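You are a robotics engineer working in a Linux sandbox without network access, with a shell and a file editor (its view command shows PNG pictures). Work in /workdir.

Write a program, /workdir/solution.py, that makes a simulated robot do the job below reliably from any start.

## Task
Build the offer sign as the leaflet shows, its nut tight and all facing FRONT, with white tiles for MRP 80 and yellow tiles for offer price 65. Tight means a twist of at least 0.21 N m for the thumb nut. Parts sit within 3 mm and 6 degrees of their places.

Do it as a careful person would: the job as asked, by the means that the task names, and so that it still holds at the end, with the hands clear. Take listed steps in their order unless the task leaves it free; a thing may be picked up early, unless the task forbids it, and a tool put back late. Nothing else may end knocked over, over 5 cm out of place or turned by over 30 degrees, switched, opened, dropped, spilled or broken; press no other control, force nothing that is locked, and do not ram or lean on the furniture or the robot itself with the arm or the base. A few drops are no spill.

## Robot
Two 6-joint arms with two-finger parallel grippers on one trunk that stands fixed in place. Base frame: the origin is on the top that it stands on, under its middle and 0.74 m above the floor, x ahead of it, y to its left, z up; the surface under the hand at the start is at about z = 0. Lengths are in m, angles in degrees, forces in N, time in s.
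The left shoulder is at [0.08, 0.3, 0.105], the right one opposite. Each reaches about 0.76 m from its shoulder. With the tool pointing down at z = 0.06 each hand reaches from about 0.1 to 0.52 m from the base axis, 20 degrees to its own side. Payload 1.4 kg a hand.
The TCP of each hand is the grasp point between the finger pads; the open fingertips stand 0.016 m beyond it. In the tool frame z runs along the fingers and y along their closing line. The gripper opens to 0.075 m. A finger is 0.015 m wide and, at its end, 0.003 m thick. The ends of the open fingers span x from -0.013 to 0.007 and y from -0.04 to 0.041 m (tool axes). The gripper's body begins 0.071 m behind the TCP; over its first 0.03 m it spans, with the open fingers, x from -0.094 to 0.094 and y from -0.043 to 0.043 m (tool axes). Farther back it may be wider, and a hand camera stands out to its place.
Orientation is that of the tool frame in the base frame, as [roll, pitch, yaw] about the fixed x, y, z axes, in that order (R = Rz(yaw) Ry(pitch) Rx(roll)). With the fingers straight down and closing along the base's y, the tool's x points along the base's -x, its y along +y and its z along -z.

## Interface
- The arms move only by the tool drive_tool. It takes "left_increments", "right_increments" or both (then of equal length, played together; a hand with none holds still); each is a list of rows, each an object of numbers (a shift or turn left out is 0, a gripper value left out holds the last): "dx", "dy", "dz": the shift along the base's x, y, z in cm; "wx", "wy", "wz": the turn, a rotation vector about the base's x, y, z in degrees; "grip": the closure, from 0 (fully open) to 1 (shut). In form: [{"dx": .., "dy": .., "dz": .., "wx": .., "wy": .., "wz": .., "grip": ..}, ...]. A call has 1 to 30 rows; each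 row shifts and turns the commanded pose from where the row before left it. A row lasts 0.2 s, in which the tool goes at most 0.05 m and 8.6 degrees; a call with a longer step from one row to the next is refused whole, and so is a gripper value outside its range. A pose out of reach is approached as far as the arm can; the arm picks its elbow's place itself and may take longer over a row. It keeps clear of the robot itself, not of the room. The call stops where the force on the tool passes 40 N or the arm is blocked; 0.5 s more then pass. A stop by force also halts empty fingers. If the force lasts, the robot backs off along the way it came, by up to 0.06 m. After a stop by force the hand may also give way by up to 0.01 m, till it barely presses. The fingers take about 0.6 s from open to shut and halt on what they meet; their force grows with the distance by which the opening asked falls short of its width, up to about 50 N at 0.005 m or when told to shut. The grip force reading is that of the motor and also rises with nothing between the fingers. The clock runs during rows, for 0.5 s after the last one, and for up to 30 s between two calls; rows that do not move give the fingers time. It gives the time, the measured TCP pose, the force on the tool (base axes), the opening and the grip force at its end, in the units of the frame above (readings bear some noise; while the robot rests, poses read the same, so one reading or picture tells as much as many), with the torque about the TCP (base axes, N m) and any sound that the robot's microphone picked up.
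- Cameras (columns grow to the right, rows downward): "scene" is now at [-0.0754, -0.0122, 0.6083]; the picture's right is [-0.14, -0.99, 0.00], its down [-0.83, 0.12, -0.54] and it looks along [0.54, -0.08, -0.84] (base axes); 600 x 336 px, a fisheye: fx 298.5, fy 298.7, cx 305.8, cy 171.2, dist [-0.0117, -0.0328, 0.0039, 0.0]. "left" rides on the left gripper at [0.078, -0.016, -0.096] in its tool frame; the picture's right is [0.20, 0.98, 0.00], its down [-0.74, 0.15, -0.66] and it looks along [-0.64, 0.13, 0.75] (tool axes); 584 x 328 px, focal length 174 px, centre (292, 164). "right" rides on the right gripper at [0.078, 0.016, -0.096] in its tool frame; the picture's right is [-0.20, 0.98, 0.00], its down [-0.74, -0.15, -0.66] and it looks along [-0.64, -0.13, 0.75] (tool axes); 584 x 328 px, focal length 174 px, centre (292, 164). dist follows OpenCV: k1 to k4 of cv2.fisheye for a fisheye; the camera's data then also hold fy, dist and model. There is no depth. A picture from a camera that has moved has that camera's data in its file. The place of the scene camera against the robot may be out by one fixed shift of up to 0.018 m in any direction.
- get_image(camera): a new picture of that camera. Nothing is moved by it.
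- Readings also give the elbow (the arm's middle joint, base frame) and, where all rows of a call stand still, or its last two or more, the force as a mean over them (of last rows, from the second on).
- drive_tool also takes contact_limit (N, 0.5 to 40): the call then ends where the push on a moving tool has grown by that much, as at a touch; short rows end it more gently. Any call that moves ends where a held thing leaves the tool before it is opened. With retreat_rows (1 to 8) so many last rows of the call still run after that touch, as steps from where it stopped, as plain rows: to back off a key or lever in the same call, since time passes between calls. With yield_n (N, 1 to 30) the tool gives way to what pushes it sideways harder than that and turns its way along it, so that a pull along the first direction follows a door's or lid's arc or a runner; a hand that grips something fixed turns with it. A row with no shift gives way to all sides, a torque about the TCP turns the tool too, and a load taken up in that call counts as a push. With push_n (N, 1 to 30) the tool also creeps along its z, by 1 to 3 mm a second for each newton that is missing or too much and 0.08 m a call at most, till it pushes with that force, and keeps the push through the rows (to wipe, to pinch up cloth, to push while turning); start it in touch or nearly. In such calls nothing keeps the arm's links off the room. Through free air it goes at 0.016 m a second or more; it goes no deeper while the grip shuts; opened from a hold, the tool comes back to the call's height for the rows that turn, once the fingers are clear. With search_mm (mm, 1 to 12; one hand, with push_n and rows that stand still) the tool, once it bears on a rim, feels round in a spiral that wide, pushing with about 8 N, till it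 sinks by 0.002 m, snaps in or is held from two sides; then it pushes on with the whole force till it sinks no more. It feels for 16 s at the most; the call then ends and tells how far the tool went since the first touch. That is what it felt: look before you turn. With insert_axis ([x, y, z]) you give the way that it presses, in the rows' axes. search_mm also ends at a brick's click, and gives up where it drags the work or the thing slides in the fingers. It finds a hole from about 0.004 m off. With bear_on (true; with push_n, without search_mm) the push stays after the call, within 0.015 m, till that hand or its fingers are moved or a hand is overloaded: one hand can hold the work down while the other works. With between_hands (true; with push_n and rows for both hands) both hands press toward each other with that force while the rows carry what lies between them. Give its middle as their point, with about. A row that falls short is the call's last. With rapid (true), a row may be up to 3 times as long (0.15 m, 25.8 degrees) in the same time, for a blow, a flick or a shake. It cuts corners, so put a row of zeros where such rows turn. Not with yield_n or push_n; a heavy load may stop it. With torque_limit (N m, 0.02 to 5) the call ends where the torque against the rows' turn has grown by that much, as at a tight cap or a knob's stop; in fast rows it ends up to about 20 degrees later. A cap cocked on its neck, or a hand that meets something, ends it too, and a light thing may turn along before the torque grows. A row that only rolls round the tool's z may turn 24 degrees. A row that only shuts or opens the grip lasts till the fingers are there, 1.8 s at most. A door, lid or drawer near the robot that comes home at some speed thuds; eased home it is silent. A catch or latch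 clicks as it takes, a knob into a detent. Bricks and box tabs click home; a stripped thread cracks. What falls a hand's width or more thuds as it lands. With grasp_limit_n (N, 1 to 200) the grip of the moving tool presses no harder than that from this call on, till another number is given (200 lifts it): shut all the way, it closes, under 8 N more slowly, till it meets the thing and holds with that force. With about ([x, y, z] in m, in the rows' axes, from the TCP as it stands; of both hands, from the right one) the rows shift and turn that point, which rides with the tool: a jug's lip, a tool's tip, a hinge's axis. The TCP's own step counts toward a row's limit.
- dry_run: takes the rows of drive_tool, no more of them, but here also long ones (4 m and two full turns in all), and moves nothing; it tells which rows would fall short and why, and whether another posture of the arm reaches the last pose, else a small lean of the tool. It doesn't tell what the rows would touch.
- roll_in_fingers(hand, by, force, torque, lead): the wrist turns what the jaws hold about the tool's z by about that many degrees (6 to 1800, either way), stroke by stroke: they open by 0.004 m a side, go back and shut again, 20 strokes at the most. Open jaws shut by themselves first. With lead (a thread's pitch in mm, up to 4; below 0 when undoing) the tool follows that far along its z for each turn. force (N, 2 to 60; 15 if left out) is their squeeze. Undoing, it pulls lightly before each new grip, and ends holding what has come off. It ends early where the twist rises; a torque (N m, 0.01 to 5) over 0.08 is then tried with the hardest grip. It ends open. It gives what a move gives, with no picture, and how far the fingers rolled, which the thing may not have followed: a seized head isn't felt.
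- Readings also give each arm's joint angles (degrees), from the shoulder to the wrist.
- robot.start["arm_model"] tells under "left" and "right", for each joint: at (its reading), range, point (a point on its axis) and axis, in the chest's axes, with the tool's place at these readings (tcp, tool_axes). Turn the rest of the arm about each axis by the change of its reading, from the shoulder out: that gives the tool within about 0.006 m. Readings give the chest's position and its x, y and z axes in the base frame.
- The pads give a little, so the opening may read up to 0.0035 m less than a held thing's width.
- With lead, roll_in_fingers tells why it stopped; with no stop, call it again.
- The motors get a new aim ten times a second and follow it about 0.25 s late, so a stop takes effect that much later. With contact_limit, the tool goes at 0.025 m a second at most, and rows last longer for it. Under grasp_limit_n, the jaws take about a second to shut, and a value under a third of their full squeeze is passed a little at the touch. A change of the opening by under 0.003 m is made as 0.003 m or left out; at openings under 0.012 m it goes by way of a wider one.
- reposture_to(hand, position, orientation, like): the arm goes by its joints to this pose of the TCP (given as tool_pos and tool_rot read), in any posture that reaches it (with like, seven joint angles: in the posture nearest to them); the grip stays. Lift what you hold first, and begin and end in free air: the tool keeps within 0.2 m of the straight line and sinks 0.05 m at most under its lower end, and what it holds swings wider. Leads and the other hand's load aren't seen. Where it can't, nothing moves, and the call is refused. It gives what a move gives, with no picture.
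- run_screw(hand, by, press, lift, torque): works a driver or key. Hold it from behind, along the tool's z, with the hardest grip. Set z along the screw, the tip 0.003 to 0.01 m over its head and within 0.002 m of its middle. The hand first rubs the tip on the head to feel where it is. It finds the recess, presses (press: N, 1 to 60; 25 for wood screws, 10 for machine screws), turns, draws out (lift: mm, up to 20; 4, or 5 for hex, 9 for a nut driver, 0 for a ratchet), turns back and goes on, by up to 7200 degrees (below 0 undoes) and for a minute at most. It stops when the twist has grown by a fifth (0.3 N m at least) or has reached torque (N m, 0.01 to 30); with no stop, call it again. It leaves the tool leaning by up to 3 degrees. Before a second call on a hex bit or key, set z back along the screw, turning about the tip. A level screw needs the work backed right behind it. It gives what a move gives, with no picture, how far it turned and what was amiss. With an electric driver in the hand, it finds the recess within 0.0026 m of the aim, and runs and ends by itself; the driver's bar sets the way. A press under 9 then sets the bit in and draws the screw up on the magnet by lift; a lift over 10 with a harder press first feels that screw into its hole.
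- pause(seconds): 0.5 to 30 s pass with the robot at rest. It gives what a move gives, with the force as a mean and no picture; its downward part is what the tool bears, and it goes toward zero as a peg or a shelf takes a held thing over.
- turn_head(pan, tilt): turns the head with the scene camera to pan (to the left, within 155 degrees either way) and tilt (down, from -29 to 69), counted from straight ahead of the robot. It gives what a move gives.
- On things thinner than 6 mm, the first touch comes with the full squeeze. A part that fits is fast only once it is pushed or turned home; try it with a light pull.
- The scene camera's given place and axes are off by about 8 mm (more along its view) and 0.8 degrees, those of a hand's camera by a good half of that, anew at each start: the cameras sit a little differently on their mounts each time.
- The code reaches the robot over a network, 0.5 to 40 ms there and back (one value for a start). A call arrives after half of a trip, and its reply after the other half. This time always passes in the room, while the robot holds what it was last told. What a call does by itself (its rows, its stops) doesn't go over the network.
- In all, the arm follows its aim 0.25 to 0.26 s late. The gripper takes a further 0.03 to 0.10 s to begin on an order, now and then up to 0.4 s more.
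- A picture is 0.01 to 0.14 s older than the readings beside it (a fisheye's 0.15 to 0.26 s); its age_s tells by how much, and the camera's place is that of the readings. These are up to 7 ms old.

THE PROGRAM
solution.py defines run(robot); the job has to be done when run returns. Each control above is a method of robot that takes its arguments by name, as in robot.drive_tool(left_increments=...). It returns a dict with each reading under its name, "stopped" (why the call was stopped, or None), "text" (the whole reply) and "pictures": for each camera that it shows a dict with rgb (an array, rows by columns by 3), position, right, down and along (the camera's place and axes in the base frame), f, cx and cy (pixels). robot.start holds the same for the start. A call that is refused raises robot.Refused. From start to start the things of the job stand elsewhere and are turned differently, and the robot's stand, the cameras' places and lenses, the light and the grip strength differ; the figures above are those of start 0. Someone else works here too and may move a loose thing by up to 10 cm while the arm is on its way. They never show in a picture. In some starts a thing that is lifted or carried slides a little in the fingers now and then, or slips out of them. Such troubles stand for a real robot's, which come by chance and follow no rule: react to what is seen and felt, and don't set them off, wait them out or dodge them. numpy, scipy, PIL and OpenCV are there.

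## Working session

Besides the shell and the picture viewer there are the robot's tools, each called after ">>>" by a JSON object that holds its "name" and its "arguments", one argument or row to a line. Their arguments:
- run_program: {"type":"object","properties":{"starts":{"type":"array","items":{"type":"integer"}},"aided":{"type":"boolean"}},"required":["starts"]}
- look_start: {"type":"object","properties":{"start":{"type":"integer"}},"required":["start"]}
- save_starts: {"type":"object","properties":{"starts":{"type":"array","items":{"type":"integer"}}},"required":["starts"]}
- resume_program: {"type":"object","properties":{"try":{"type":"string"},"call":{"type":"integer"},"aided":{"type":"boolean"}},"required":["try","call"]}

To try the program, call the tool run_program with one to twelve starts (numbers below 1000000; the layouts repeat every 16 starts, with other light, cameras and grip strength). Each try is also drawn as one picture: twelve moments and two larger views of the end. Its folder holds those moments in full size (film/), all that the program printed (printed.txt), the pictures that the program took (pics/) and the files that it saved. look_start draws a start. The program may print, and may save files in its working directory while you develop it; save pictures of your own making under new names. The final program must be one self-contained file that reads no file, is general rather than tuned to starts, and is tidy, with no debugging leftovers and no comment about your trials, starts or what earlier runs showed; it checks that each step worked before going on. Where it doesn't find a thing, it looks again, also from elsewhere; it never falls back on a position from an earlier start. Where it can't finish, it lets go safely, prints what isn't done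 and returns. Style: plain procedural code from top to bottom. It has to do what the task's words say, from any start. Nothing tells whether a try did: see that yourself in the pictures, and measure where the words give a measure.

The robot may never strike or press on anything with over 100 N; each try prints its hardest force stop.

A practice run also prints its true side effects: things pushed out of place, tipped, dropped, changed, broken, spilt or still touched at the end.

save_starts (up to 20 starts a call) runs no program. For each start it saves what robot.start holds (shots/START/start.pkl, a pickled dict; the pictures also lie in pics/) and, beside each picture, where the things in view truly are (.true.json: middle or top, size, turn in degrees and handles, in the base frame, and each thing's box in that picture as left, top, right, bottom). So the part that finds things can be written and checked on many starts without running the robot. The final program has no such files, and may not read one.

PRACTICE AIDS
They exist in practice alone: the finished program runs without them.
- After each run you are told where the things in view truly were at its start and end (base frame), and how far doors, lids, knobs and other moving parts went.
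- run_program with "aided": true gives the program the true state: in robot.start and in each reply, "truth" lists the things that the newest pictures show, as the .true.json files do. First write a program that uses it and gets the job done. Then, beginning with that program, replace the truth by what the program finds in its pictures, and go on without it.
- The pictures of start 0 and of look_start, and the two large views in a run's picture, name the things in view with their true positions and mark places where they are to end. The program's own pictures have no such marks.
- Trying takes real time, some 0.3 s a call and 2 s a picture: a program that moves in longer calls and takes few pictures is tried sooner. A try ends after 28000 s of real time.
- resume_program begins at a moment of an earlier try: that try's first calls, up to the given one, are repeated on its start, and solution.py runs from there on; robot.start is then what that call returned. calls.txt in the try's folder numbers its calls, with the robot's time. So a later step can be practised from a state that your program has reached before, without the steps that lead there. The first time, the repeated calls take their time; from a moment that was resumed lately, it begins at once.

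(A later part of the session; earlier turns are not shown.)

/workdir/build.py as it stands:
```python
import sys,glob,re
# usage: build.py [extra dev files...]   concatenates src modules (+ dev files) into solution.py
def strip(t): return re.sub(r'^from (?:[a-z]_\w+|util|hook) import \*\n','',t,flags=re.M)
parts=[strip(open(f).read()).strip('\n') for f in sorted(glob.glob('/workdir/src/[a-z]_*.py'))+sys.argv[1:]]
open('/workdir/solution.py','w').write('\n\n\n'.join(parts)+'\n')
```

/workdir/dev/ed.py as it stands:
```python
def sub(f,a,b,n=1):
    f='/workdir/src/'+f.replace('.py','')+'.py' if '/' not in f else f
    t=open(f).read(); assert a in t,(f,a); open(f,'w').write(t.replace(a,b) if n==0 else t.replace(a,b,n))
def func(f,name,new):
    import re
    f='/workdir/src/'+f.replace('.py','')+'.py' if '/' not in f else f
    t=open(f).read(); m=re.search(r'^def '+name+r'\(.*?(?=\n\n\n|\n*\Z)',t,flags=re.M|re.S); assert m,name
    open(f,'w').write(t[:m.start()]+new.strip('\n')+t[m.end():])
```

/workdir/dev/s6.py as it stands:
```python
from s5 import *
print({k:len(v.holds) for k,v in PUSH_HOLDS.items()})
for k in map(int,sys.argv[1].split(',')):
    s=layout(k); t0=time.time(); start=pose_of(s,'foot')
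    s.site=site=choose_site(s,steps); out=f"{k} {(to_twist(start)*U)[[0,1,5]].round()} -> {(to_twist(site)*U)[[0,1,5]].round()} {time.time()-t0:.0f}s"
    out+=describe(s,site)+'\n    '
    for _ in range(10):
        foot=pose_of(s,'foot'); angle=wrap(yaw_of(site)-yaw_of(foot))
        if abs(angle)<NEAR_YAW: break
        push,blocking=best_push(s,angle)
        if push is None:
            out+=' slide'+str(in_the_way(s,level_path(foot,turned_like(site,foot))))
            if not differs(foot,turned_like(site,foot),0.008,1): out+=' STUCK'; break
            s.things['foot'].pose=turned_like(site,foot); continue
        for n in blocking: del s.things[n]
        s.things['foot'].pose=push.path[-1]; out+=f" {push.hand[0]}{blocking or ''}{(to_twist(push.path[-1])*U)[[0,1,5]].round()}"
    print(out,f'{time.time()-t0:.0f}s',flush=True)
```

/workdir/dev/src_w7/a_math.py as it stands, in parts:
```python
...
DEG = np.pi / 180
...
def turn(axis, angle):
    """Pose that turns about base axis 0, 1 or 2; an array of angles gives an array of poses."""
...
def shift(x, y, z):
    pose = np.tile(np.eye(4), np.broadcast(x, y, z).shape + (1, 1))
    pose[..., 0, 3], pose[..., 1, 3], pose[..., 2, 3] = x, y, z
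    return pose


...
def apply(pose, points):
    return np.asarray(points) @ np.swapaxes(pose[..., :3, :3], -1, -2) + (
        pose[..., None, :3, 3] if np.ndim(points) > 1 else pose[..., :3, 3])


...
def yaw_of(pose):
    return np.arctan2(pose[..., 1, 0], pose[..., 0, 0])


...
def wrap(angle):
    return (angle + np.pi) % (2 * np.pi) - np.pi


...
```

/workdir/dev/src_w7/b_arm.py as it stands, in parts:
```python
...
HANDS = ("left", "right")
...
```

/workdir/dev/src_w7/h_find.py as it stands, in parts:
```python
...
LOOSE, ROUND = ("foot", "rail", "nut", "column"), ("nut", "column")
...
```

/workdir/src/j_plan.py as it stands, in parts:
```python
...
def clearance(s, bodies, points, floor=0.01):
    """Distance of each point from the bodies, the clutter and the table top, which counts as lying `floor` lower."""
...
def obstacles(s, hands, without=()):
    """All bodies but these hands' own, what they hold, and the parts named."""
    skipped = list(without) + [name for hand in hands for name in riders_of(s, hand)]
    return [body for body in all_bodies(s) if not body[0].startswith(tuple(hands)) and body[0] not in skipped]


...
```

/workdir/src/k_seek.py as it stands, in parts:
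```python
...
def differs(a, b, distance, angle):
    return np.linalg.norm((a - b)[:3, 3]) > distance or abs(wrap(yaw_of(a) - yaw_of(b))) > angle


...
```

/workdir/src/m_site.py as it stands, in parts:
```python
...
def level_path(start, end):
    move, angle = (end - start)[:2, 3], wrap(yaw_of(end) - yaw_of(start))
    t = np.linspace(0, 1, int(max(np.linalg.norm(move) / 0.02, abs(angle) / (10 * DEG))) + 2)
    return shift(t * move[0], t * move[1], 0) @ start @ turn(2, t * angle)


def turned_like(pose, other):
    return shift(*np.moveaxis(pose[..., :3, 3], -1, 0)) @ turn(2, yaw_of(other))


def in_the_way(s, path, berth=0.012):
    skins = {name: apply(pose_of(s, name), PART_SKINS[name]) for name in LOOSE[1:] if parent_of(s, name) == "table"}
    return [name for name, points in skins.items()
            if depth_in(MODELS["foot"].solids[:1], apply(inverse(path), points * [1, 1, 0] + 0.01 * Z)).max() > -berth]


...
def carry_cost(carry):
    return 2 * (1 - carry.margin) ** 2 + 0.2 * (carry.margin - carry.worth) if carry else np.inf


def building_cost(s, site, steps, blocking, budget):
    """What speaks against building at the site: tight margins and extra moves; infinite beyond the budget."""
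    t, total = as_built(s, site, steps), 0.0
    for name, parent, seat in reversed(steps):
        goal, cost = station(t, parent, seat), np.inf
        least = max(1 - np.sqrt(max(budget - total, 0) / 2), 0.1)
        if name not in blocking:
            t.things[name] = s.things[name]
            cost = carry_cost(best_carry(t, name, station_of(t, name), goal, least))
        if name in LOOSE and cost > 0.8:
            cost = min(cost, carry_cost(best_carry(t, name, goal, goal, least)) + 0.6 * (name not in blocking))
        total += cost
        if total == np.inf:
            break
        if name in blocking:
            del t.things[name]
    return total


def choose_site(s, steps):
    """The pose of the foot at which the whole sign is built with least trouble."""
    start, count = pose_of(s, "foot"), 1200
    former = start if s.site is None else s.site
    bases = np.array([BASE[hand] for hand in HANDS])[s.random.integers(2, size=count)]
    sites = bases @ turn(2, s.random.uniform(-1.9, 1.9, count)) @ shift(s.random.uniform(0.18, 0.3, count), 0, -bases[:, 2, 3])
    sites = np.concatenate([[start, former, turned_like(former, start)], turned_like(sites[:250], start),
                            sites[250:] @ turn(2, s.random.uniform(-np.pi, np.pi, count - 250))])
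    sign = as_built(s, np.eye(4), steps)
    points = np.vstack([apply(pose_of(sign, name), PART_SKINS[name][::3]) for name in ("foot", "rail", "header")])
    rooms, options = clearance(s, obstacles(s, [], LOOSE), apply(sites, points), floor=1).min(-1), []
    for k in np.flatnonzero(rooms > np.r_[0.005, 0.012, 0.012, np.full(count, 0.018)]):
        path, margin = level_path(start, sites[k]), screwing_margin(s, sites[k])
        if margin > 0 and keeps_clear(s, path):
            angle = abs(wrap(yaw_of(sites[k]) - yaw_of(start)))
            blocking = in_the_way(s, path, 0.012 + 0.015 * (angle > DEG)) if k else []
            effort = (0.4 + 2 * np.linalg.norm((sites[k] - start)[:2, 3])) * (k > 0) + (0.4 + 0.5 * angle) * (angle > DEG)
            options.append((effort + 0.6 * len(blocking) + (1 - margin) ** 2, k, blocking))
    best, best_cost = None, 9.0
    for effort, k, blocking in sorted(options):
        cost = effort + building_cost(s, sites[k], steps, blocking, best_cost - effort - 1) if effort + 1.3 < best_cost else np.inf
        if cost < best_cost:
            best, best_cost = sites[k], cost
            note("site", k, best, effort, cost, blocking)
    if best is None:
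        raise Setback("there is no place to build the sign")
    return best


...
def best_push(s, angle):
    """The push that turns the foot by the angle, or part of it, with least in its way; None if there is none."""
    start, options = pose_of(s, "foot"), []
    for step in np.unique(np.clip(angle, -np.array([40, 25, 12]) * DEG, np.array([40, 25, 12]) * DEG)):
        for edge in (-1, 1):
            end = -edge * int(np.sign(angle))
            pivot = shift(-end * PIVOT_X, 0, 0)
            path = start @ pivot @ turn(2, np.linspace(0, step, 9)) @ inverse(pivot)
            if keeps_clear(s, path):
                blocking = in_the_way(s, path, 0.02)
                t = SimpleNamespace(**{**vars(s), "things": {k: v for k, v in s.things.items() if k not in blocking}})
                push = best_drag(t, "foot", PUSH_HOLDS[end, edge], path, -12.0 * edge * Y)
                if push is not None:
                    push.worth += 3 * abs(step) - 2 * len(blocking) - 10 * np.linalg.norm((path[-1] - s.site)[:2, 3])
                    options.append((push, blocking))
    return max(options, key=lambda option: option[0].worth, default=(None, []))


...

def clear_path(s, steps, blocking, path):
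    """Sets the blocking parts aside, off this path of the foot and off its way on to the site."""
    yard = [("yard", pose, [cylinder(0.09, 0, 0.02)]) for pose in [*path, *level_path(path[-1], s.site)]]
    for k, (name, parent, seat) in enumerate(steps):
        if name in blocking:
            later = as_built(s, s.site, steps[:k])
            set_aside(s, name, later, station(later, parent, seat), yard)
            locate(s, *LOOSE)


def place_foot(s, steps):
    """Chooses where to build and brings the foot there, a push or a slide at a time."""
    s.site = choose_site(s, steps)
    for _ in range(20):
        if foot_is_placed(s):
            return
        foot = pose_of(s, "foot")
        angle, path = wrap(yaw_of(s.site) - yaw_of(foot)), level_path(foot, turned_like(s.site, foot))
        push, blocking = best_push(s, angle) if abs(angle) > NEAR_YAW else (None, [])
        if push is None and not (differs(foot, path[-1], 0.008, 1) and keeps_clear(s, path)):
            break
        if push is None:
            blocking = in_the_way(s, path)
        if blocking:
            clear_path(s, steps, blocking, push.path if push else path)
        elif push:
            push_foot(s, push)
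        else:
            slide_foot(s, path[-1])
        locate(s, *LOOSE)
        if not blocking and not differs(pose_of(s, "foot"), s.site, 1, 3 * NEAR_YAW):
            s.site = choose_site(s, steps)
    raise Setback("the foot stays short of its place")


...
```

```bash
cd /workdir/dev; python - <<'E'
from ed import *
sub('m_site','return 2 * (1 - carry.margin) ** 2','return 4 * (1 - carry.margin) ** 2')
sub('m_site','max(budget - total, 0) / 2), 0.1)','max(budget - total, 0) / 4), 0.1)')
sub('m_site','0.6 * len(blocking) + (1 - margin) ** 2','0.6 * len(blocking) + 3 * (1 - margin) ** 2')
sub('m_site','best, best_cost = None, 9.0','best, best_cost = None, 14.0')
sub('m_site','np.unique(np.clip(angle, -np.array([40, 25, 12]) * DEG, np.array([40, 25, 12]) * DEG))','{np.clip(angle, -most, most) for most in (40 * DEG, 22 * DEG)}')
sub('m_site','def clear_path(','''def turning_spot(s):
    """The spot near the site with most room all round for turning the foot."""
    spots = shift(*np.mgrid[0.2:0.36:0.02, -0.26:0.27:0.02].reshape(2, -1), 0)
    circle = apply(turn(2, np.arange(24) * 15 * DEG), [0.15, 0, 0.01])
    room = clearance(s, obstacles(s, HANDS, LOOSE), apply(spots, circle), floor=1).min(-1)
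    return spots[np.argmax(room - 0.03 * np.linalg.norm((spots - s.site)[:, :2, 3], axis=1))]


def clear_path(''')
sub('m_site','''        angle, path = wrap(yaw_of(s.site) - yaw_of(foot)), level_path(foot, turned_like(s.site, foot))
        push, blocking = best_push(s, angle) if abs(angle) > NEAR_YAW else (None, [])
''','''        angle = wrap(yaw_of(s.site) - yaw_of(foot))
        push, blocking = best_push(s, angle) if abs(angle) > NEAR_YAW else (None, [])
        path = level_path(foot, turned_like(turning_spot(s) if abs(angle) > NEAR_YAW else s.site, foot))
''')
sub('/workdir/dev/s6.py',"""            out+=' slide'+str(in_the_way(s,level_path(foot,turned_like(site,foot))))
            if not differs(foot,turned_like(site,foot),0.008,1): out+=' STUCK'; break
            s.things['foot'].pose=turned_like(site,foot); continue""","""            g=turned_like(turning_spot(s),foot); out+=' slide'+str(in_the_way(s,level_path(foot,g)))+str(g[:2,3])
            if not differs(foot,g,0.008,1): out+=' STUCK'; break
            s.things['foot'].pose=g; continue""")
E
(python s6.py 0,1,2,3,4,5,6,7 > /tmp/a1 2>&1 & python s6.py 8,9,10,11,12,13,14,15 > /tmp/a2 2>&1; wait); cat /tmp/a1 /tmp/a2 | sed 's/  */ /g'
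```

```text
{(-1, -1): 46, (-1, 1): 46, (1, -1): 46, (1, 1): 46}
0 [ 274. -118. -17.] -> [ 219. -103. -85.] 8s col:l1.0/35 rai:r1.0/7 nut:r1.0/7 til:r1.0/14 til:r0.9/21 til:r1.0/14 til:r1.0/28 hea:l1.0/28
 r[303. -80. -57.] r[271. -91. -85.] 12s
1 [ 305. -68. -108.] -> [ 220. -78. -108.] 4s col:r1.0/35 rai:r1.0/7 nut:l1.0/14 til:r1.0/14 til:r1.0/28 til:r1.0/7 til:r1.0/14 hea:l1.0/28
 6s
2 [ 148. -109. 173.] -> [ 157. -88. -125.] 4s col:r1.0/35 rai:r1.0/7 nut:r0.9/21 til:r1.0/14 til:r1.0/7 til:r1.0/14 til:r1.0/21 hea:l1.0/35
 r[ 137. -62. -147.] r[ 119. -43. -125.] 7s
3 [ 165. -127. -155.] -> [153. -97. 85.] 5s col:l1.0/21 rai:r1.0/7 * nut:r1.0/7 til:r1.0/21 til:r1.0/14 til:r1.0/7 til:r1.0/7 hea:r0.9/42
 slide['rail'][ 0.24 -0.08] r['rail'][ 244. -128. 165.] r[272. -88. 125.] r[ 225. -101. 85.] 11s
4 [ 250. -135. 134.] -> [ 250. -139. -106.] 6s col:l1.0/35 * rai:r1.0/7 nut:r1.0/7 til:r1.0/14 til:r0.9/14 til:r1.0/14 til:r1.0/21 hea:l1.0/42
 r[ 229. -178. 174.] slide[][ 0.24 -0.08] r[ 252. -126. -146.] r[ 290. -155. -106.] 13s
5 [349. -65. 176.] -> [156. -28. -71.] 3s col:l1.0/35 * rai:r1.0/7 nut:l1.0/7 til:r1.0/14 til:r1.0/35 til:r1.0/14 til:r1.0/14 hea:l1.0/21
 r['column'][ 336. -19. -144.] r[ 375. -46. -104.] r[336. -48. -71.] 7s
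6 [ 286. 32. -171.] -> [237. 102. -85.] 3s col:l1.0/35 * rai:l1.0/7 * nut:l1.0/7 til:l1.0/28 til:l1.0/14 til:r1.0/21 til:r1.0/14 hea:l1.0/28
 l[ 263. 74. -131.] l[307. 57. -91.] l[301. 56. -85.] 9s
7 [166. 52. 90.] -> [191. 75. -76.] 5s col:l1.0/35 * rai:l1.0/7 nut:l1.0/7 til:r1.0/35 til:r1.0/28 til:r1.0/14 til:r1.0/14 hea:l1.0/21
 l['nut'][211. 36. 50.] l[187. 77. 10.] l[195. 124. -30.] l[159. 93. -70.] l[152. 91. -76.] 11s
{(-1, -1): 46, (-1, 1): 46, (1, -1): 46, (1, 1): 46}
8 [283. 6. 3.] -> [184. -84. -86.] 4s col:l1.0/21 * rai:r1.0/7 nut:l1.0/14 til:r1.0/14 til:r0.9/7 til:r1.0/14 til:r1.0/21 hea:l1.0/28
 l[269. -40. -37.] r[229. -66. -77.] r[218. -67. -86.] 10s
9 [420. -21. 177.] -> [ 219. -103. -85.] 4s col:r1.0/35 rai:r1.0/7 * nut:r1.0/7 til:r0.6/7 til:r1.0/28 til:r1.0/14 til:r1.0/28 hea:l1.0/28
 r[ 416. 5. -161.] l[ 446. -32. -121.] slide['rail', 'nut'][ 0.24 -0.08] r['nut'][197. -70. -85.] 11s
10 [ 254. -202. -12.] -> [ 286. -160. -12.] 6s col:r0.6/21 rai:r1.0/7 nut:r1.0/7 til:r1.0/14 til:r1.0/14 til:r1.0/14 til:r1.0/14 hea:r1.0/35
 7s
11 [ 320. -145. 82.] -> [ 191. -120. 82.] 6s col:r1.0/21 rai:r1.0/7 * nut:r1.0/7 til:r1.0/28 til:r1.0/14 til:r1.0/7 til:r1.0/7 hea:r1.0/35
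 9s
12 [210. 82. 142.] -> [ 157. -88. -125.] 2s col:r1.0/35 rai:r1.0/7 nut:r1.0/14 til:r1.0/14 til:r1.0/7 til:r1.0/14 til:r1.0/21 hea:l1.0/35
 l[ 195. 36. -178.] r[ 213. -8. -138.] r[ 225. -18. -125.] 8s
13 [210. 8. -59.] -> [175. 34. -59.] 4s col:l1.0/35 rai:r1.0/14 nut:l1.0/7 til:r1.0/21 til:r1.0/21 til:r1.0/14 til:r1.0/7 hea:l1.0/21
 5s
14 [ 342. -166. 14.] -> [ 219. -103. -85.] 8s col:r1.0/28 rai:l1.0/21 nut:r1.0/7 til:r1.0/14 til:r1.0/21 til:r1.0/14 til:r1.0/28 hea:l1.0/28
 r[ 341. -139. -8.] r[ 332. -165. -30.] r[ 369. -134. -70.] r[ 351. -138. -85.] 13s
15 [ 279. -180. -78.] -> [ 287. -179. -4.] 8s col:r1.0/35 rai:r1.0/7 nut:r1.0/7 til:r1.0/14 til:r1.0/14 til:r0.9/7 til:r0.9/7 hea:r1.0/28
 r[ 238. -205. -38.] r[ 253. -168. -4.] 11s
```

```bash
cd /workdir; python build.py dev/hook.py && python -c "import solution"
```

```text
(no output)
```

>>> {"name": "run_program", "arguments": {
  "starts": [3,4,6,7,15,18,21,24,25,26,28,30],
  "aided": true
}}

```text
start 3: the program ran to its end; ended at 894 s after 515 calls; force stops 0; side effects: none; picture: runs/028_start3/film.png
truly, at the start (base frame, m): sign foot middle [0.165, -0.127, 0.068], turned -155.0 degrees; sign column middle [0.211, 0.199, 0.035], turned -171.0 degrees; price rail middle [0.363, -0.17, 0.017], turned -60.0 degrees; zero tile middle [0.19, -0.29, 0.037], turned -90.0 degrees; five tile middle [0.26, -0.29, 0.037], turned -90.0 degrees; six tile middle [0.26, -0.34, 0.037], turned -90.0 degrees; header board middle [0.285, 0.125, 0.071], turned 0.0 degrees; thumb nut middle [0.204, 0.059, 0.008], turned 94.0 degrees; flush block carton middle [0.399, 0.36, 0.035], turned -88.0 degrees; rose soap carton middle [0.321, 0.36, 0.043], turned -93.0 degrees; flush block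 carton middle [0.399, 0.455, 0.035], turned -92.0 degrees; moth ball carton middle [0.243, 0.36, 0.037], turned -89.0 degrees; seven tile middle [0.26, -0.39, 0.037], turned -90.0 degrees; rose soap carton middle [0.321, 0.455, 0.043], turned -88.0 degrees; leaflet middle [0.569, -0.156, 0.133], turned -89.0 degrees; three tile middle [0.19, -0.34, 0.037], turned -90.0 degrees
truly, at the end (base frame, m): sign foot middle [0.14, -0.094, 0.068], turned -121.0 degrees; sign column middle [0.14, -0.095, 0.051], turned -167.0 degrees; price rail middle [0.14, -0.094, 0.103], turned -121.0 degrees; zero tile middle [0.167, -0.049, 0.135], turned -121.0 degrees; eight tile middle [0.189, -0.014, 0.135], turned -121.0 degrees; five tile middle [0.092, -0.175, 0.135], turned -121.0 degrees; six tile middle [0.114, -0.138, 0.135], turned -121.0 degrees; header board middle [0.14, -0.094, 0.169], turned -121.0 degrees; thumb nut middle [0.14, -0.094, 0.128], turned -143.0 degrees; rose soap carton middle [0.321, 0.455, 0.043], turned -88.0 degrees; flush block carton middle [0.399, 0.455, 0.035], turned -92.0 degrees; rose soap carton middle [0.321, 0.36, 0.043], turned -93.0 degrees; moth ball carton middle [0.243, 0.455, 0.037], turned -93.0 degrees; seven tile middle [0.26, -0.39, 0.037], turned -90.0 degrees; flush block carton middle [0.399, 0.36, 0.035], turned -88.0 degrees; moth ball carton middle [0.243, 0.36, 0.037], turned -89.0 degrees

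start 4: the program ran to its end; ended at 1314 s after 881 calls; force stops 0; side effects: none; picture: runs/028_start4/film.png
truly, at the start (base frame, m): sign foot middle [0.25, -0.135, 0.068], turned 134.0 degrees; sign column middle [0.51, 0.203, 0.035], turned -158.0 degrees; price rail middle [0.474, -0.071, 0.017], turned 72.0 degrees; zero tile middle [0.29, -0.29, 0.037], turned -90.0 degrees; eight tile middle [0.29, -0.39, 0.037], turned -90.0 degrees; five tile middle [0.36, -0.29, 0.037], turned -90.0 degrees; six tile middle [0.36, -0.34, 0.037], turned -90.0 degrees; header board middle [0.385, 0.125, 0.071], turned 0.0 degrees; thumb nut middle [0.323, 0.01, 0.008], turned 81.0 degrees; rose soap carton middle [0.421, 0.36, 0.043], turned -93.0 degrees; moth ball carton middle [0.343, 0.36, 0.037], turned -89.0 degrees; seven tile middle [0.36, -0.39, 0.037], turned -90.0 degrees; three tile middle [0.29, -0.34, 0.037], turned -90.0 degrees; flush block carton middle [0.499, 0.36, 0.035], turned -88.0 degrees; air freshener carton middle [0.265, 0.36, 0.039], turned -86.0 degrees; rose soap carton middle [0.421, 0.455, 0.043], turned -88.0 degrees
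truly, at the end (base frame, m): sign foot middle [0.201, -0.078, 0.068], turned -123.0 degrees; sign column middle [0.201, -0.078, 0.051], turned 147.0 degrees; price rail middle [0.202, -0.078, 0.103], turned -123.0 degrees; zero tile middle [0.231, -0.034, 0.135], turned -123.0 degrees; eight tile middle [0.253, 0.002, 0.135], turned -123.0 degrees; five tile middle [0.151, -0.156, 0.135], turned -123.0 degrees; six tile middle [0.173, -0.12, 0.135], turned -123.0 degrees; header board middle [0.202, -0.077, 0.169], turned -123.0 degrees; thumb nut middle [0.201, -0.078, 0.128], turned -91.0 degrees; moth ball carton middle [0.343, 0.455, 0.037], turned -93.0 degrees; seven tile middle [0.36, -0.39, 0.037], turned -90.0 degrees; air freshener carton middle [0.265, 0.455, 0.039], turned -89.0 degrees; rose soap carton middle [0.421, 0.455, 0.043], turned -88.0 degrees; moth ball carton middle [0.343, 0.36, 0.037], turned -89.0 degrees; three tile middle [0.29, -0.34, 0.037], turned -90.0 degrees; air freshener carton middle [0.265, 0.36, 0.039], turned -86.0 degrees
Setback: something has been moved

start 6: the program ran to its end; ended at 1425 s after 977 calls; force stops 0; side effects: none; picture: runs/028_start6/film.png
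truly, at the start (base frame, m): sign foot middle [0.286, 0.032, 0.068], turned -171.0 degrees; sign column middle [0.382, 0.36, 0.035], turned 127.0 degrees; price rail middle [0.283, -0.069, 0.017], turned -180.0 degrees; zero tile middle [0.19, -0.14, 0.037], turned -90.0 degrees; eight tile middle [0.19, -0.24, 0.037], turned -90.0 degrees; five tile middle [0.26, -0.14, 0.037], turned -90.0 degrees; six tile middle [0.26, -0.19, 0.037], turned -90.0 degrees; header board middle [0.285, 0.278, 0.071], turned 0.0 degrees; thumb nut middle [0.232, 0.19, 0.008], turned -90.0 degrees; seven tile middle [0.26, -0.24, 0.037], turned -90.0 degrees; flush block carton middle [0.399, 0.51, 0.035], turned -88.0 degrees; rose soap carton middle [0.321, 0.51, 0.043], turned -93.0 degrees; three tile middle [0.19, -0.19, 0.037], turned -90.0 degrees; oats carton middle [0.295, -0.525, 0.02], turned -87.0 degrees; moth ball carton middle [0.243, 0.51, 0.037], turned -89.0 degrees; salt carton middle [0.195, -0.525, 0.018], turned -94.0 degrees
truly, at the end (base frame, m): sign foot middle [0.191, 0.072, 0.068], turned -50.0 degrees; sign column middle [0.192, 0.071, 0.051], turned 77.0 degrees; price rail middle [0.192, 0.072, 0.103], turned -50.0 degrees; zero tile middle [0.159, 0.112, 0.135], turned -50.0 degrees; eight tile middle [0.132, 0.145, 0.135], turned -50.0 degrees; five tile middle [0.252, 0.0, 0.135], turned -51.0 degrees; six tile middle [0.225, 0.033, 0.135], turned -50.0 degrees; header board middle [0.192, 0.072, 0.169], turned -50.0 degrees; thumb nut middle [0.191, 0.072, 0.128], turned -97.0 degrees; rose soap carton middle [0.321, 0.51, 0.043], turned -93.0 degrees; flush block carton middle [0.399, 0.51, 0.035], turned -88.0 degrees; moth ball carton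 middle [0.243, 0.51, 0.037], turned -89.0 degrees; oats carton middle [0.295, -0.525, 0.02], turned -87.0 degrees; rose soap carton middle [0.321, 0.605, 0.043], turned -88.0 degrees; flush block carton middle [0.399, 0.605, 0.035], turned -92.0 degrees; salt carton middle [0.195, -0.525, 0.018], turned -94.0 degrees
truly, parts that move: brown carton left top flap turns from 90 (shut) to 0 (open) degrees: 0 at the start, 0 to 0 on the way, 0 at the end; brown carton left wall turns from 90 (shut) to 0 (open) degrees: 2 at the start, 2 to 2 on the way, 2 at the end
Setback: the rail's lettering can't be made out
Setback: the rail's lettering can't be made out
Setback: the rail's lettering can't be made out
Setback: the rail's lettering can't be made out
Setback: the header doesn't go in

start 7: the program ran to its end; ended at 1267 s after 812 calls; force stops 0; side effects: none; picture: runs/028_start7/film.png
truly, at the start (base frame, m): sign foot middle [0.166, 0.052, 0.068], turned 90.0 degrees; sign column middle [0.382, -0.04, 0.035], turned -171.0 degrees; price rail middle [0.438, 0.038, 0.017], turned 92.0 degrees; zero tile middle [0.19, -0.14, 0.037], turned -90.0 degrees; eight tile middle [0.19, -0.24, 0.037], turned -90.0 degrees; five tile middle [0.26, -0.14, 0.037], turned -90.0 degrees; six tile middle [0.26, -0.19, 0.037], turned -90.0 degrees; header board middle [0.285, 0.278, 0.071], turned 0.0 degrees; thumb nut middle [0.287, 0.078, 0.008], turned -7.0 degrees; seven tile middle [0.26, -0.24, 0.037], turned -90.0 degrees; flush block carton middle [0.399, 0.51, 0.035], turned -88.0 degrees; rose soap carton middle [0.321, 0.51, 0.043], turned -93.0 degrees; three tile middle [0.19, -0.19, 0.037], turned -90.0 degrees; oats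 carton middle [0.295, -0.525, 0.02], turned -87.0 degrees; moth ball carton middle [0.243, 0.51, 0.037], turned -89.0 degrees; leaflet middle [0.571, -0.059, 0.133], turned -90.0 degrees
truly, at the end (base frame, m): sign foot middle [0.2, 0.055, 0.068], turned -41.0 degrees; sign column middle [0.2, 0.055, 0.051], turned -174.0 degrees; price rail middle [0.2, 0.054, 0.103], turned -41.0 degrees; zero tile middle [0.16, 0.089, 0.135], turned -41.0 degrees; eight tile middle [0.129, 0.117, 0.135], turned -42.0 degrees; five tile middle [0.27, -0.007, 0.135], turned -42.0 degrees; six tile middle [0.239, 0.021, 0.135], turned -41.0 degrees; header board middle [0.2, 0.054, 0.169], turned -41.0 degrees; thumb nut middle [0.2, 0.055, 0.128], turned -50.0 degrees; rose soap carton middle [0.321, 0.51, 0.043], turned -93.0 degrees; flush block carton middle [0.399, 0.51, 0.035], turned -88.0 degrees; moth ball carton middle [0.243, 0.51, 0.037], turned -89.0 degrees; oats carton middle [0.295, -0.525, 0.02], turned -87.0 degrees; rose soap carton middle [0.321, 0.605, 0.043], turned -88.0 degrees; flush block carton middle [0.399, 0.605, 0.035], turned -92.0 degrees; moth ball carton middle [0.243, 0.605, 0.037], turned -93.0 degrees
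truly, parts that move: brown carton left wall turns from 90 (shut) to 0 (open) degrees: 2 at the start, 2 to 2 on the way, 2 at the end; brown carton left top flap turns from 90 (shut) to 0 (open) degrees: 0 at the start, 0 to 0 on the way, 0 at the end
Setback: the left arm stopped: stopped in row 4 (left hand): the arm was blocked (hand on something outside); the commanded pose is now the measured one

start 15: the program ran to its end; ended at 1118 s after 704 calls; force stops 0; side effects: none; picture: runs/028_start15/film.png
truly, at the start (base frame, m): sign foot middle [0.279, -0.18, 0.068], turned -78.0 degrees; sign column middle [0.238, 0.014, 0.035], turned 146.0 degrees; price rail middle [0.433, -0.106, 0.017], turned 99.0 degrees; zero tile middle [0.29, -0.34, 0.037], turned -90.0 degrees; eight tile middle [0.29, -0.44, 0.037], turned -90.0 degrees; five tile middle [0.36, -0.34, 0.037], turned -90.0 degrees; six tile middle [0.36, -0.39, 0.037], turned -90.0 degrees; header board middle [0.385, 0.075, 0.071], turned 0.0 degrees; thumb nut middle [0.332, -0.022, 0.008], turned 7.0 degrees; rose soap carton middle [0.421, 0.31, 0.043], turned -93.0 degrees; moth ball carton middle [0.343, 0.31, 0.037], turned -89.0 degrees; flush block carton middle [0.499, 0.31, 0.035], turned -88.0 degrees; rose soap carton middle [0.421, 0.405, 0.043], turned -88.0 degrees; moth ball carton middle [0.343, 0.405, 0.037], turned -93.0 degrees; air freshener carton middle [0.265, 0.31, 0.039], turned -86.0 degrees; three tile middle [0.29, -0.39, 0.037], turned -90.0 degrees
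truly, at the end (base frame, m): sign foot middle [0.273, -0.165, 0.068], turned -16.0 degrees; sign column middle [0.274, -0.165, 0.051], turned 107.0 degrees; price rail middle [0.273, -0.166, 0.103], turned -16.0 degrees; zero tile middle [0.223, -0.152, 0.135], turned -16.0 degrees; eight tile middle [0.182, -0.14, 0.135], turned -15.0 degrees; five tile middle [0.363, -0.192, 0.135], turned -16.0 degrees; six tile middle [0.322, -0.18, 0.135], turned -16.0 degrees; header board middle [0.272, -0.166, 0.169], turned -16.0 degrees; thumb nut middle [0.273, -0.165, 0.128], turned -13.0 degrees; seven tile middle [0.36, -0.44, 0.037], turned -90.0 degrees; three tile middle [0.29, -0.39, 0.037], turned -90.0 degrees; moth ball carton middle [0.343, 0.405, 0.037], turned -93.0 degrees; air freshener carton middle [0.265, 0.405, 0.039], turned -89.0 degrees; rose soap carton middle [0.421, 0.405, 0.043], turned -88.0 degrees; moth ball carton middle [0.343, 0.31, 0.037], turned -89.0 degrees; air freshener carton middle [0.265, 0.31, 0.039], turned -86.0 degrees

start 18: the program ran to its end; ended at 1052 s after 642 calls; force stops 0; side effects: none; picture: runs/028_start18/film.png
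truly, at the start (base frame, m): sign foot middle [0.148, -0.109, 0.068], turned 173.0 degrees; sign column middle [0.248, 0.017, 0.035], turned 75.0 degrees; price rail middle [0.432, -0.182, 0.017], turned -60.0 degrees; zero tile middle [0.24, -0.24, 0.037], turned -90.0 degrees; eight tile middle [0.24, -0.34, 0.037], turned -90.0 degrees; five tile middle [0.31, -0.24, 0.037], turned -90.0 degrees; six tile middle [0.31, -0.29, 0.037], turned -90.0 degrees; header board middle [0.335, 0.175, 0.071], turned 0.0 degrees; thumb nut middle [0.225, 0.076, 0.008], turned -129.0 degrees; seven tile middle [0.31, -0.34, 0.037], turned -90.0 degrees; rose soap carton middle [0.371, 0.41, 0.043], turned -93.0 degrees; flush block carton middle [0.449, 0.41, 0.035], turned -88.0 degrees; moth ball carton middle [0.293, 0.41, 0.037], turned -89.0 degrees; three tile middle [0.24, -0.29, 0.037], turned -90.0 degrees; rose soap carton middle [0.371, 0.505, 0.043], turned -88.0 degrees; air freshener carton middle [0.215, 0.41, 0.039], turned -86.0 degrees
truly, at the end (base frame, m): sign foot middle [0.167, -0.102, 0.068], turned -123.0 degrees; sign column middle [0.166, -0.102, 0.051], turned 80.0 degrees; price rail middle [0.168, -0.102, 0.103], turned -124.0 degrees; zero tile middle [0.196, -0.058, 0.135], turned -124.0 degrees; eight tile middle [0.219, -0.023, 0.135], turned -123.0 degrees; five tile middle [0.116, -0.181, 0.135], turned -124.0 degrees; six tile middle [0.139, -0.145, 0.135], turned -124.0 degrees; header board middle [0.167, -0.102, 0.169], turned -124.0 degrees; thumb nut middle [0.167, -0.102, 0.128], turned -32.0 degrees; rose soap carton middle [0.371, 0.505, 0.043], turned -88.0 degrees; rose soap carton middle [0.371, 0.41, 0.043], turned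 -93.0 degrees; moth ball carton middle [0.293, 0.505, 0.037], turned -93.0 degrees; moth ball carton middle [0.293, 0.41, 0.037], turned -89.0 degrees; air freshener carton middle [0.215, 0.505, 0.039], turned -89.0 degrees; flush block carton middle [0.449, 0.505, 0.035], turned -92.0 degrees; seven tile middle [0.31, -0.34, 0.037], turned -90.0 degrees

start 21: the program ran to its end; ended at 754 s after 473 calls; force stops 1, the hardest at 42 N; side effects: none; picture: runs/028_start21/film.png
truly, at the start (base frame, m): sign foot middle [0.349, -0.065, 0.068], turned 176.0 degrees; sign column middle [0.349, 0.051, 0.035], turned 30.0 degrees; price rail middle [0.142, -0.099, 0.017], turned 107.0 degrees; zero tile middle [0.24, -0.19, 0.037], turned -90.0 degrees; eight tile middle [0.24, -0.29, 0.037], turned -90.0 degrees; five tile middle [0.31, -0.19, 0.037], turned -90.0 degrees; six tile middle [0.31, -0.24, 0.037], turned -90.0 degrees; header board middle [0.335, 0.222, 0.071], turned 0.0 degrees; thumb nut middle [0.244, 0.073, 0.008], turned 46.0 degrees; seven tile middle [0.31, -0.29, 0.037], turned -90.0 degrees; three tile middle [0.24, -0.24, 0.037], turned -90.0 degrees; rose soap carton middle [0.371, 0.46, 0.043], turned -93.0 degrees; flush block carton middle [0.449, 0.46, 0.035], turned -88.0 degrees; moth ball carton middle [0.293, 0.46, 0.037], turned -89.0 degrees; air freshener carton middle [0.215, 0.46, 0.039], turned -86.0 degrees; rose soap carton middle [0.371, 0.555, 0.043], turned -88.0 degrees
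truly, at the end (base frame, m): sign foot middle [0.158, 0.024, 0.068], turned -48.0 degrees; sign column middle [0.158, 0.023, 0.051], turned -3.0 degrees; price rail middle [0.158, 0.023, 0.103], turned -49.0 degrees; zero tile middle [0.24, -0.19, 0.037], turned -90.0 degrees; eight tile middle [0.24, -0.29, 0.037], turned -90.0 degrees; five tile middle [0.31, -0.19, 0.037], turned -90.0 degrees; six tile middle [0.31, -0.24, 0.037], turned -90.0 degrees; header board middle [0.335, 0.222, 0.071], turned 0.0 degrees; thumb nut middle [0.171, -0.109, 0.008], turned -36.0 degrees; seven tile middle [0.31, -0.29, 0.037], turned -90.0 degrees; rose soap carton middle [0.371, 0.46, 0.043], turned -93.0 degrees; moth ball carton middle [0.293, 0.46, 0.037], turned -89.0 degrees; rose soap carton middle [0.371, 0.555, 0.043], turned -88.0 degrees; air freshener carton middle [0.228, 0.475, 0.039], turned -72.0 degrees; moth ball carton middle [0.293, 0.555, 0.037], turned -93.0 degrees; flush block carton middle [0.449, 0.46, 0.035], turned -88.0 degrees
truly, parts that move: brown carton left top flap turns from 90 (shut) to 0 (open) degrees: 0 at the start, 0 to 0 on the way, 0 at the end
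Setback: the left arm stopped: stopped in row 9 (left hand): the force on the tool passed its limit at 42 N (the readings are from after the stop); the commanded pose is now the measured one
Setback: the fingers don't get round the nut
Setback: the fingers don't get round the nut
Setback: the fingers don't get round the nut
Setback: the fingers don't get round the nut
Setback: the fingers don't get round the nut
Not done: mount failed

start 24: the program ran to its end; ended at 1484 s after 994 calls; force stops 0; side effects: none; picture: runs/028_start24/film.png
truly, at the start (base frame, m): sign foot middle [0.283, 0.006, 0.068], turned 3.0 degrees; sign column middle [0.216, 0.131, 0.035], turned -20.0 degrees; price rail middle [0.465, -0.017, 0.017], turned 83.0 degrees; zero tile middle [0.29, -0.19, 0.037], turned -90.0 degrees; eight tile middle [0.29, -0.29, 0.037], turned -90.0 degrees; five tile middle [0.36, -0.19, 0.037], turned -90.0 degrees; six tile middle [0.36, -0.24, 0.037], turned -90.0 degrees; header board middle [0.385, 0.222, 0.071], turned 0.0 degrees; thumb nut middle [0.365, 0.159, 0.008], turned 111.0 degrees; seven tile middle [0.36, -0.29, 0.037], turned -90.0 degrees; three tile middle [0.29, -0.24, 0.037], turned -90.0 degrees; rose soap carton middle [0.421, 0.46, 0.043], turned -93.0 degrees; moth ball carton middle [0.343, 0.46, 0.037], turned -89.0 degrees; flush block carton middle [0.499, 0.46, 0.035], turned -88.0 degrees; air freshener carton middle [0.265, 0.46, 0.039], turned -86.0 degrees; rose soap carton middle [0.421, 0.555, 0.043], turned -88.0 degrees
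truly, at the end (base frame, m): sign foot middle [0.181, -0.047, 0.068], turned -69.0 degrees; sign column middle [0.182, -0.047, 0.051], turned 91.0 degrees; price rail middle [0.182, -0.046, 0.103], turned -69.0 degrees; zero tile middle [0.163, 0.003, 0.135], turned -69.0 degrees; eight tile middle [0.148, 0.041, 0.135], turned -69.0 degrees; five tile middle [0.216, -0.133, 0.135], turned -69.0 degrees; six tile middle [0.201, -0.095, 0.135], turned -69.0 degrees; header board middle [0.181, -0.047, 0.169], turned -69.0 degrees; thumb nut middle [0.181, -0.047, 0.128], turned 91.0 degrees; moth ball carton middle [0.343, 0.46, 0.037], turned -89.0 degrees; air freshener carton middle [0.265, 0.46, 0.039], turned -86.0 degrees; rose soap carton middle [0.421, 0.46, 0.043], turned -93.0 degrees; moth ball carton middle [0.343, 0.555, 0.037], turned -93.0 degrees; air freshener carton middle [0.265, 0.555, 0.039], turned -89.0 degrees; rose soap carton middle [0.421, 0.555, 0.043], turned -88.0 degrees; flush block carton middle [0.499, 0.46, 0.035], turned -88.0 degrees
truly, parts that move: brown carton left top flap turns from 90 (shut) to 0 (open) degrees: 0 at the start, 0 to 0 on the way, 0 at the end; brown carton left wall turns from 90 (shut) to 0 (open) degrees: 2 at the start, 2 to 2 on the way, 2 at the end
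Setback: the right arm stopped: stopped in row 4 (right hand): the arm was blocked (hand on something outside); the commanded pose is now the measured one
Setback: the fingers don't get round the rail
Setback: the fingers don't get round the rail
Setback: the nut doesn't go in

start 25: the program ran to its end; ended at 193 s after 113 calls; force stops 0; side effects: none; picture: runs/028_start25/film.png
truly, at the start (base frame, m): sign foot middle [0.42, -0.021, 0.068], turned 177.0 degrees; sign column middle [0.1, -0.022, 0.035], turned -21.0 degrees; price rail middle [0.399, -0.281, 0.017], turned -91.0 degrees; zero tile middle [0.24, -0.29, 0.037], turned -90.0 degrees; eight tile middle [0.24, -0.39, 0.037], turned -90.0 degrees; five tile middle [0.31, -0.29, 0.037], turned -90.0 degrees; six tile middle [0.31, -0.34, 0.037], turned -90.0 degrees; header board middle [0.335, 0.125, 0.071], turned 0.0 degrees; thumb nut middle [0.261, -0.011, 0.008], turned 91.0 degrees; rose soap carton middle [0.371, 0.36, 0.043], turned -93.0 degrees; flush block carton middle [0.449, 0.36, 0.035], turned -88.0 degrees; moth ball carton middle [0.293, 0.36, 0.037], turned -89.0 degrees; seven tile middle [0.31, -0.39, 0.037], turned -90.0 degrees; rose soap carton middle [0.371, 0.455, 0.043], turned -88.0 degrees; three tile middle [0.24, -0.34, 0.037], turned -90.0 degrees; flush block carton middle [0.449, 0.455, 0.035], turned -92.0 degrees
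truly, at the end (base frame, m): sign foot middle [0.454, -0.043, 0.068], turned -117.0 degrees; sign column middle [0.1, -0.022, 0.035], turned -21.0 degrees; price rail middle [0.363, -0.369, 0.017], turned -91.0 degrees; zero tile middle [0.24, -0.29, 0.037], turned -90.0 degrees; eight tile middle [0.24, -0.39, 0.037], turned -90.0 degrees; five tile middle [0.31, -0.29, 0.037], turned -90.0 degrees; six tile middle [0.31, -0.34, 0.037], turned -90.0 degrees; header board middle [0.335, 0.125, 0.071], turned 0.0 degrees; thumb nut middle [0.261, -0.011, 0.008], turned 91.0 degrees; seven tile middle [0.31, -0.39, 0.037], turned -90.0 degrees; three tile middle [0.24, -0.34, 0.037], turned -90.0 degrees; rose soap carton middle [0.371, 0.455, 0.043], turned -88.0 degrees; moth ball carton middle [0.293, 0.455, 0.037], turned -93.0 degrees; rose soap carton middle [0.371, 0.36, 0.043], turned -93.0 degrees; moth ball carton middle [0.293, 0.36, 0.037], turned -89.0 degrees; flush block carton middle [0.449, 0.455, 0.035], turned -92.0 degrees
Setback: something has been moved
Setback: the rail's lettering can't be made out
Setback: the rail's lettering can't be made out
Setback: the rail's lettering can't be made out
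Setback: the rail's lettering can't be made out
Not done: mount failed

start 26: the program ran to its end; ended at 2354 s after 1918 calls; force stops 0; side effects: none; picture: runs/028_start26/film.png
truly, at the start (base frame, m): sign foot middle [0.254, -0.202, 0.068], turned -12.0 degrees; price rail middle [0.453, -0.243, 0.017], turned -86.0 degrees; zero tile middle [0.29, -0.34, 0.037], turned -90.0 degrees; eight tile middle [0.29, -0.44, 0.037], turned -90.0 degrees; five tile middle [0.36, -0.34, 0.037], turned -90.0 degrees; six tile middle [0.36, -0.39, 0.037], turned -90.0 degrees; header board middle [0.385, 0.075, 0.071], turned 0.0 degrees; thumb nut middle [0.246, -0.022, 0.008], turned 82.0 degrees; rose soap carton middle [0.421, 0.31, 0.043], turned -93.0 degrees; moth ball carton middle [0.343, 0.31, 0.037], turned -89.0 degrees; flush block carton middle [0.499, 0.31, 0.035], turned -88.0 degrees; rose soap carton middle [0.421, 0.405, 0.043], turned -88.0 degrees; moth ball carton middle [0.343, 0.405, 0.037], turned -93.0 degrees; air freshener carton middle [0.265, 0.31, 0.039], turned -86.0 degrees; three tile middle [0.29, -0.39, 0.037], turned -90.0 degrees; flush block carton middle [0.499, 0.405, 0.035], turned -92.0 degrees
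truly, at the end (base frame, m): sign foot middle [0.282, -0.151, 0.068], turned -12.0 degrees; sign column middle [0.282, -0.151, 0.051], turned -126.0 degrees; price rail middle [0.281, -0.151, 0.103], turned -13.0 degrees; zero tile middle [0.23, -0.14, 0.135], turned -13.0 degrees; eight tile middle [0.189, -0.13, 0.135], turned -13.0 degrees; five tile middle [0.372, -0.173, 0.135], turned -13.0 degrees; six tile middle [0.332, -0.164, 0.135], turned -13.0 degrees; header board middle [0.281, -0.151, 0.169], turned -13.0 degrees; thumb nut middle [0.282, -0.151, 0.128], turned 64.0 degrees; moth ball carton middle [0.343, 0.405, 0.037], turned -93.0 degrees; rose soap carton middle [0.421, 0.405, 0.043], turned -88.0 degrees; seven tile middle [0.36, -0.44, 0.037], turned -90.0 degrees; air freshener carton middle [0.265, 0.405, 0.039], turned -89.0 degrees; three tile middle [0.29, -0.39, 0.037], turned -90.0 degrees; moth ball carton middle [0.343, 0.31, 0.037], turned -89.0 degrees; rose soap carton middle [0.421, 0.31, 0.043], turned -93.0 degrees
Setback: the tile 2 can't be made out in the fingers
Setback: the tile 2 doesn't go in
Setback: the tile 2 doesn't go in
Setback: the tile 2 doesn't go in
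Setback: the header doesn't go in
Setback: the header doesn't go in
Setback: the header doesn't go in

start 28: the program ran to its end; ended at 63 s after 31 calls; force stops 0; side effects: none; picture: runs/028_start28/film.png
truly, at the start (base frame, m): sign foot middle [0.21, 0.082, 0.068], turned 142.0 degrees; sign column middle [0.265, -0.113, 0.035], turned -36.0 degrees; price rail middle [0.464, -0.178, 0.017], turned 110.0 degrees; zero tile middle [0.29, -0.19, 0.037], turned -90.0 degrees; eight tile middle [0.29, -0.29, 0.037], turned -90.0 degrees; five tile middle [0.36, -0.19, 0.037], turned -90.0 degrees; six tile middle [0.36, -0.24, 0.037], turned -90.0 degrees; header board middle [0.385, 0.222, 0.071], turned 0.0 degrees; thumb nut middle [0.367, 0.073, 0.008], turned -118.0 degrees; seven tile middle [0.36, -0.29, 0.037], turned -90.0 degrees; three tile middle [0.29, -0.24, 0.037], turned -90.0 degrees; rose soap carton middle [0.421, 0.46, 0.043], turned -93.0 degrees; moth ball carton middle [0.343, 0.46, 0.037], turned -89.0 degrees; flush block carton middle [0.499, 0.46, 0.035], turned -88.0 degrees; air freshener carton middle [0.265, 0.46, 0.039], turned -86.0 degrees; rose soap carton middle [0.421, 0.555, 0.043], turned -88.0 degrees
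truly, at the end (base frame, m): sign foot middle [0.21, 0.082, 0.068], turned 142.0 degrees; sign column middle [0.265, -0.113, 0.035], turned -36.0 degrees; price rail middle [0.464, -0.178, 0.017], turned 110.0 degrees; zero tile middle [0.29, -0.19, 0.037], turned -90.0 degrees; eight tile middle [0.29, -0.29, 0.037], turned -90.0 degrees; five tile middle [0.36, -0.19, 0.037], turned -90.0 degrees; six tile middle [0.36, -0.24, 0.037], turned -90.0 degrees; header board middle [0.385, 0.222, 0.071], turned 0.0 degrees; thumb nut middle [0.367, 0.073, 0.008], turned -118.0 degrees; moth ball carton middle [0.343, 0.46, 0.037], turned -89.0 degrees; rose soap carton middle [0.421, 0.46, 0.043], turned -93.0 degrees; air freshener carton middle [0.265, 0.46, 0.039], turned -86.0 degrees; moth ball carton middle [0.343, 0.555, 0.037], turned -93.0 degrees; rose soap carton middle [0.421, 0.555, 0.043], turned -88.0 degrees; air freshener carton middle [0.265, 0.555, 0.039], turned -89.0 degrees; salt carton middle [0.295, -0.575, 0.018], turned -94.0 degrees
Setback: the left arm finds no clear way
Setback: the left arm finds no clear way
Setback: the left arm finds no clear way
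Setback: the left arm finds no clear way
Setback: the left arm finds no clear way
Not done: mount failed

start 30: the program ran to its end; ended at 381 s after 210 calls; force stops 0; side effects: none; picture: runs/028_start30/film.png
truly, at the start (base frame, m): sign foot middle [0.342, -0.166, 0.068], turned 14.0 degrees; sign column middle [0.25, -0.051, 0.035], turned 130.0 degrees; price rail middle [0.176, -0.196, 0.017], turned -94.0 degrees; zero tile middle [0.29, -0.29, 0.037], turned -90.0 degrees; eight tile middle [0.29, -0.39, 0.037], turned -90.0 degrees; five tile middle [0.36, -0.29, 0.037], turned -90.0 degrees; six tile middle [0.36, -0.34, 0.037], turned -90.0 degrees; header board middle [0.385, 0.125, 0.071], turned 0.0 degrees; thumb nut middle [0.319, 0.024, 0.008], turned -134.0 degrees; rose soap carton middle [0.421, 0.36, 0.043], turned -93.0 degrees; moth ball carton middle [0.343, 0.36, 0.037], turned -89.0 degrees; seven tile middle [0.36, -0.39, 0.037], turned -90.0 degrees; three tile middle [0.29, -0.34, 0.037], turned -90.0 degrees; flush block carton middle [0.499, 0.36, 0.035], turned -88.0 degrees; air freshener carton middle [0.265, 0.36, 0.039], turned -86.0 degrees; rose soap carton middle [0.421, 0.455, 0.043], turned -88.0 degrees
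truly, at the end (base frame, m): sign foot middle [0.239, -0.071, 0.068], turned -69.0 degrees; sign column middle [0.202, 0.05, 0.035], turned 160.0 degrees; price rail middle [0.159, -0.292, 0.017], turned -94.0 degrees; zero tile middle [0.29, -0.29, 0.037], turned -90.0 degrees; eight tile middle [0.29, -0.39, 0.037], turned -90.0 degrees; five tile middle [0.36, -0.29, 0.037], turned -90.0 degrees; six tile middle [0.36, -0.34, 0.037], turned -90.0 degrees; header board middle [0.385, 0.125, 0.071], turned 0.0 degrees; thumb nut middle [0.319, 0.024, 0.008], turned -134.0 degrees; moth ball carton middle [0.343, 0.455, 0.037], turned -93.0 degrees; air freshener carton middle [0.265, 0.455, 0.039], turned -89.0 degrees; rose soap carton middle [0.421, 0.455, 0.043], turned -88.0 degrees; moth ball carton middle [0.343, 0.36, 0.037], turned -89.0 degrees; seven tile middle [0.36, -0.39, 0.037], turned -90.0 degrees; air freshener carton middle [0.265, 0.36, 0.039], turned -86.0 degrees; rose soap carton middle [0.421, 0.36, 0.043], turned -93.0 degrees
Setback: something has been moved
Setback: the rail's lettering can't be made out
Setback: there is no spot to set the rail aside
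Setback: there is no spot to set the rail aside
Setback: there is no spot to set the rail aside
Not done: mount failed
```

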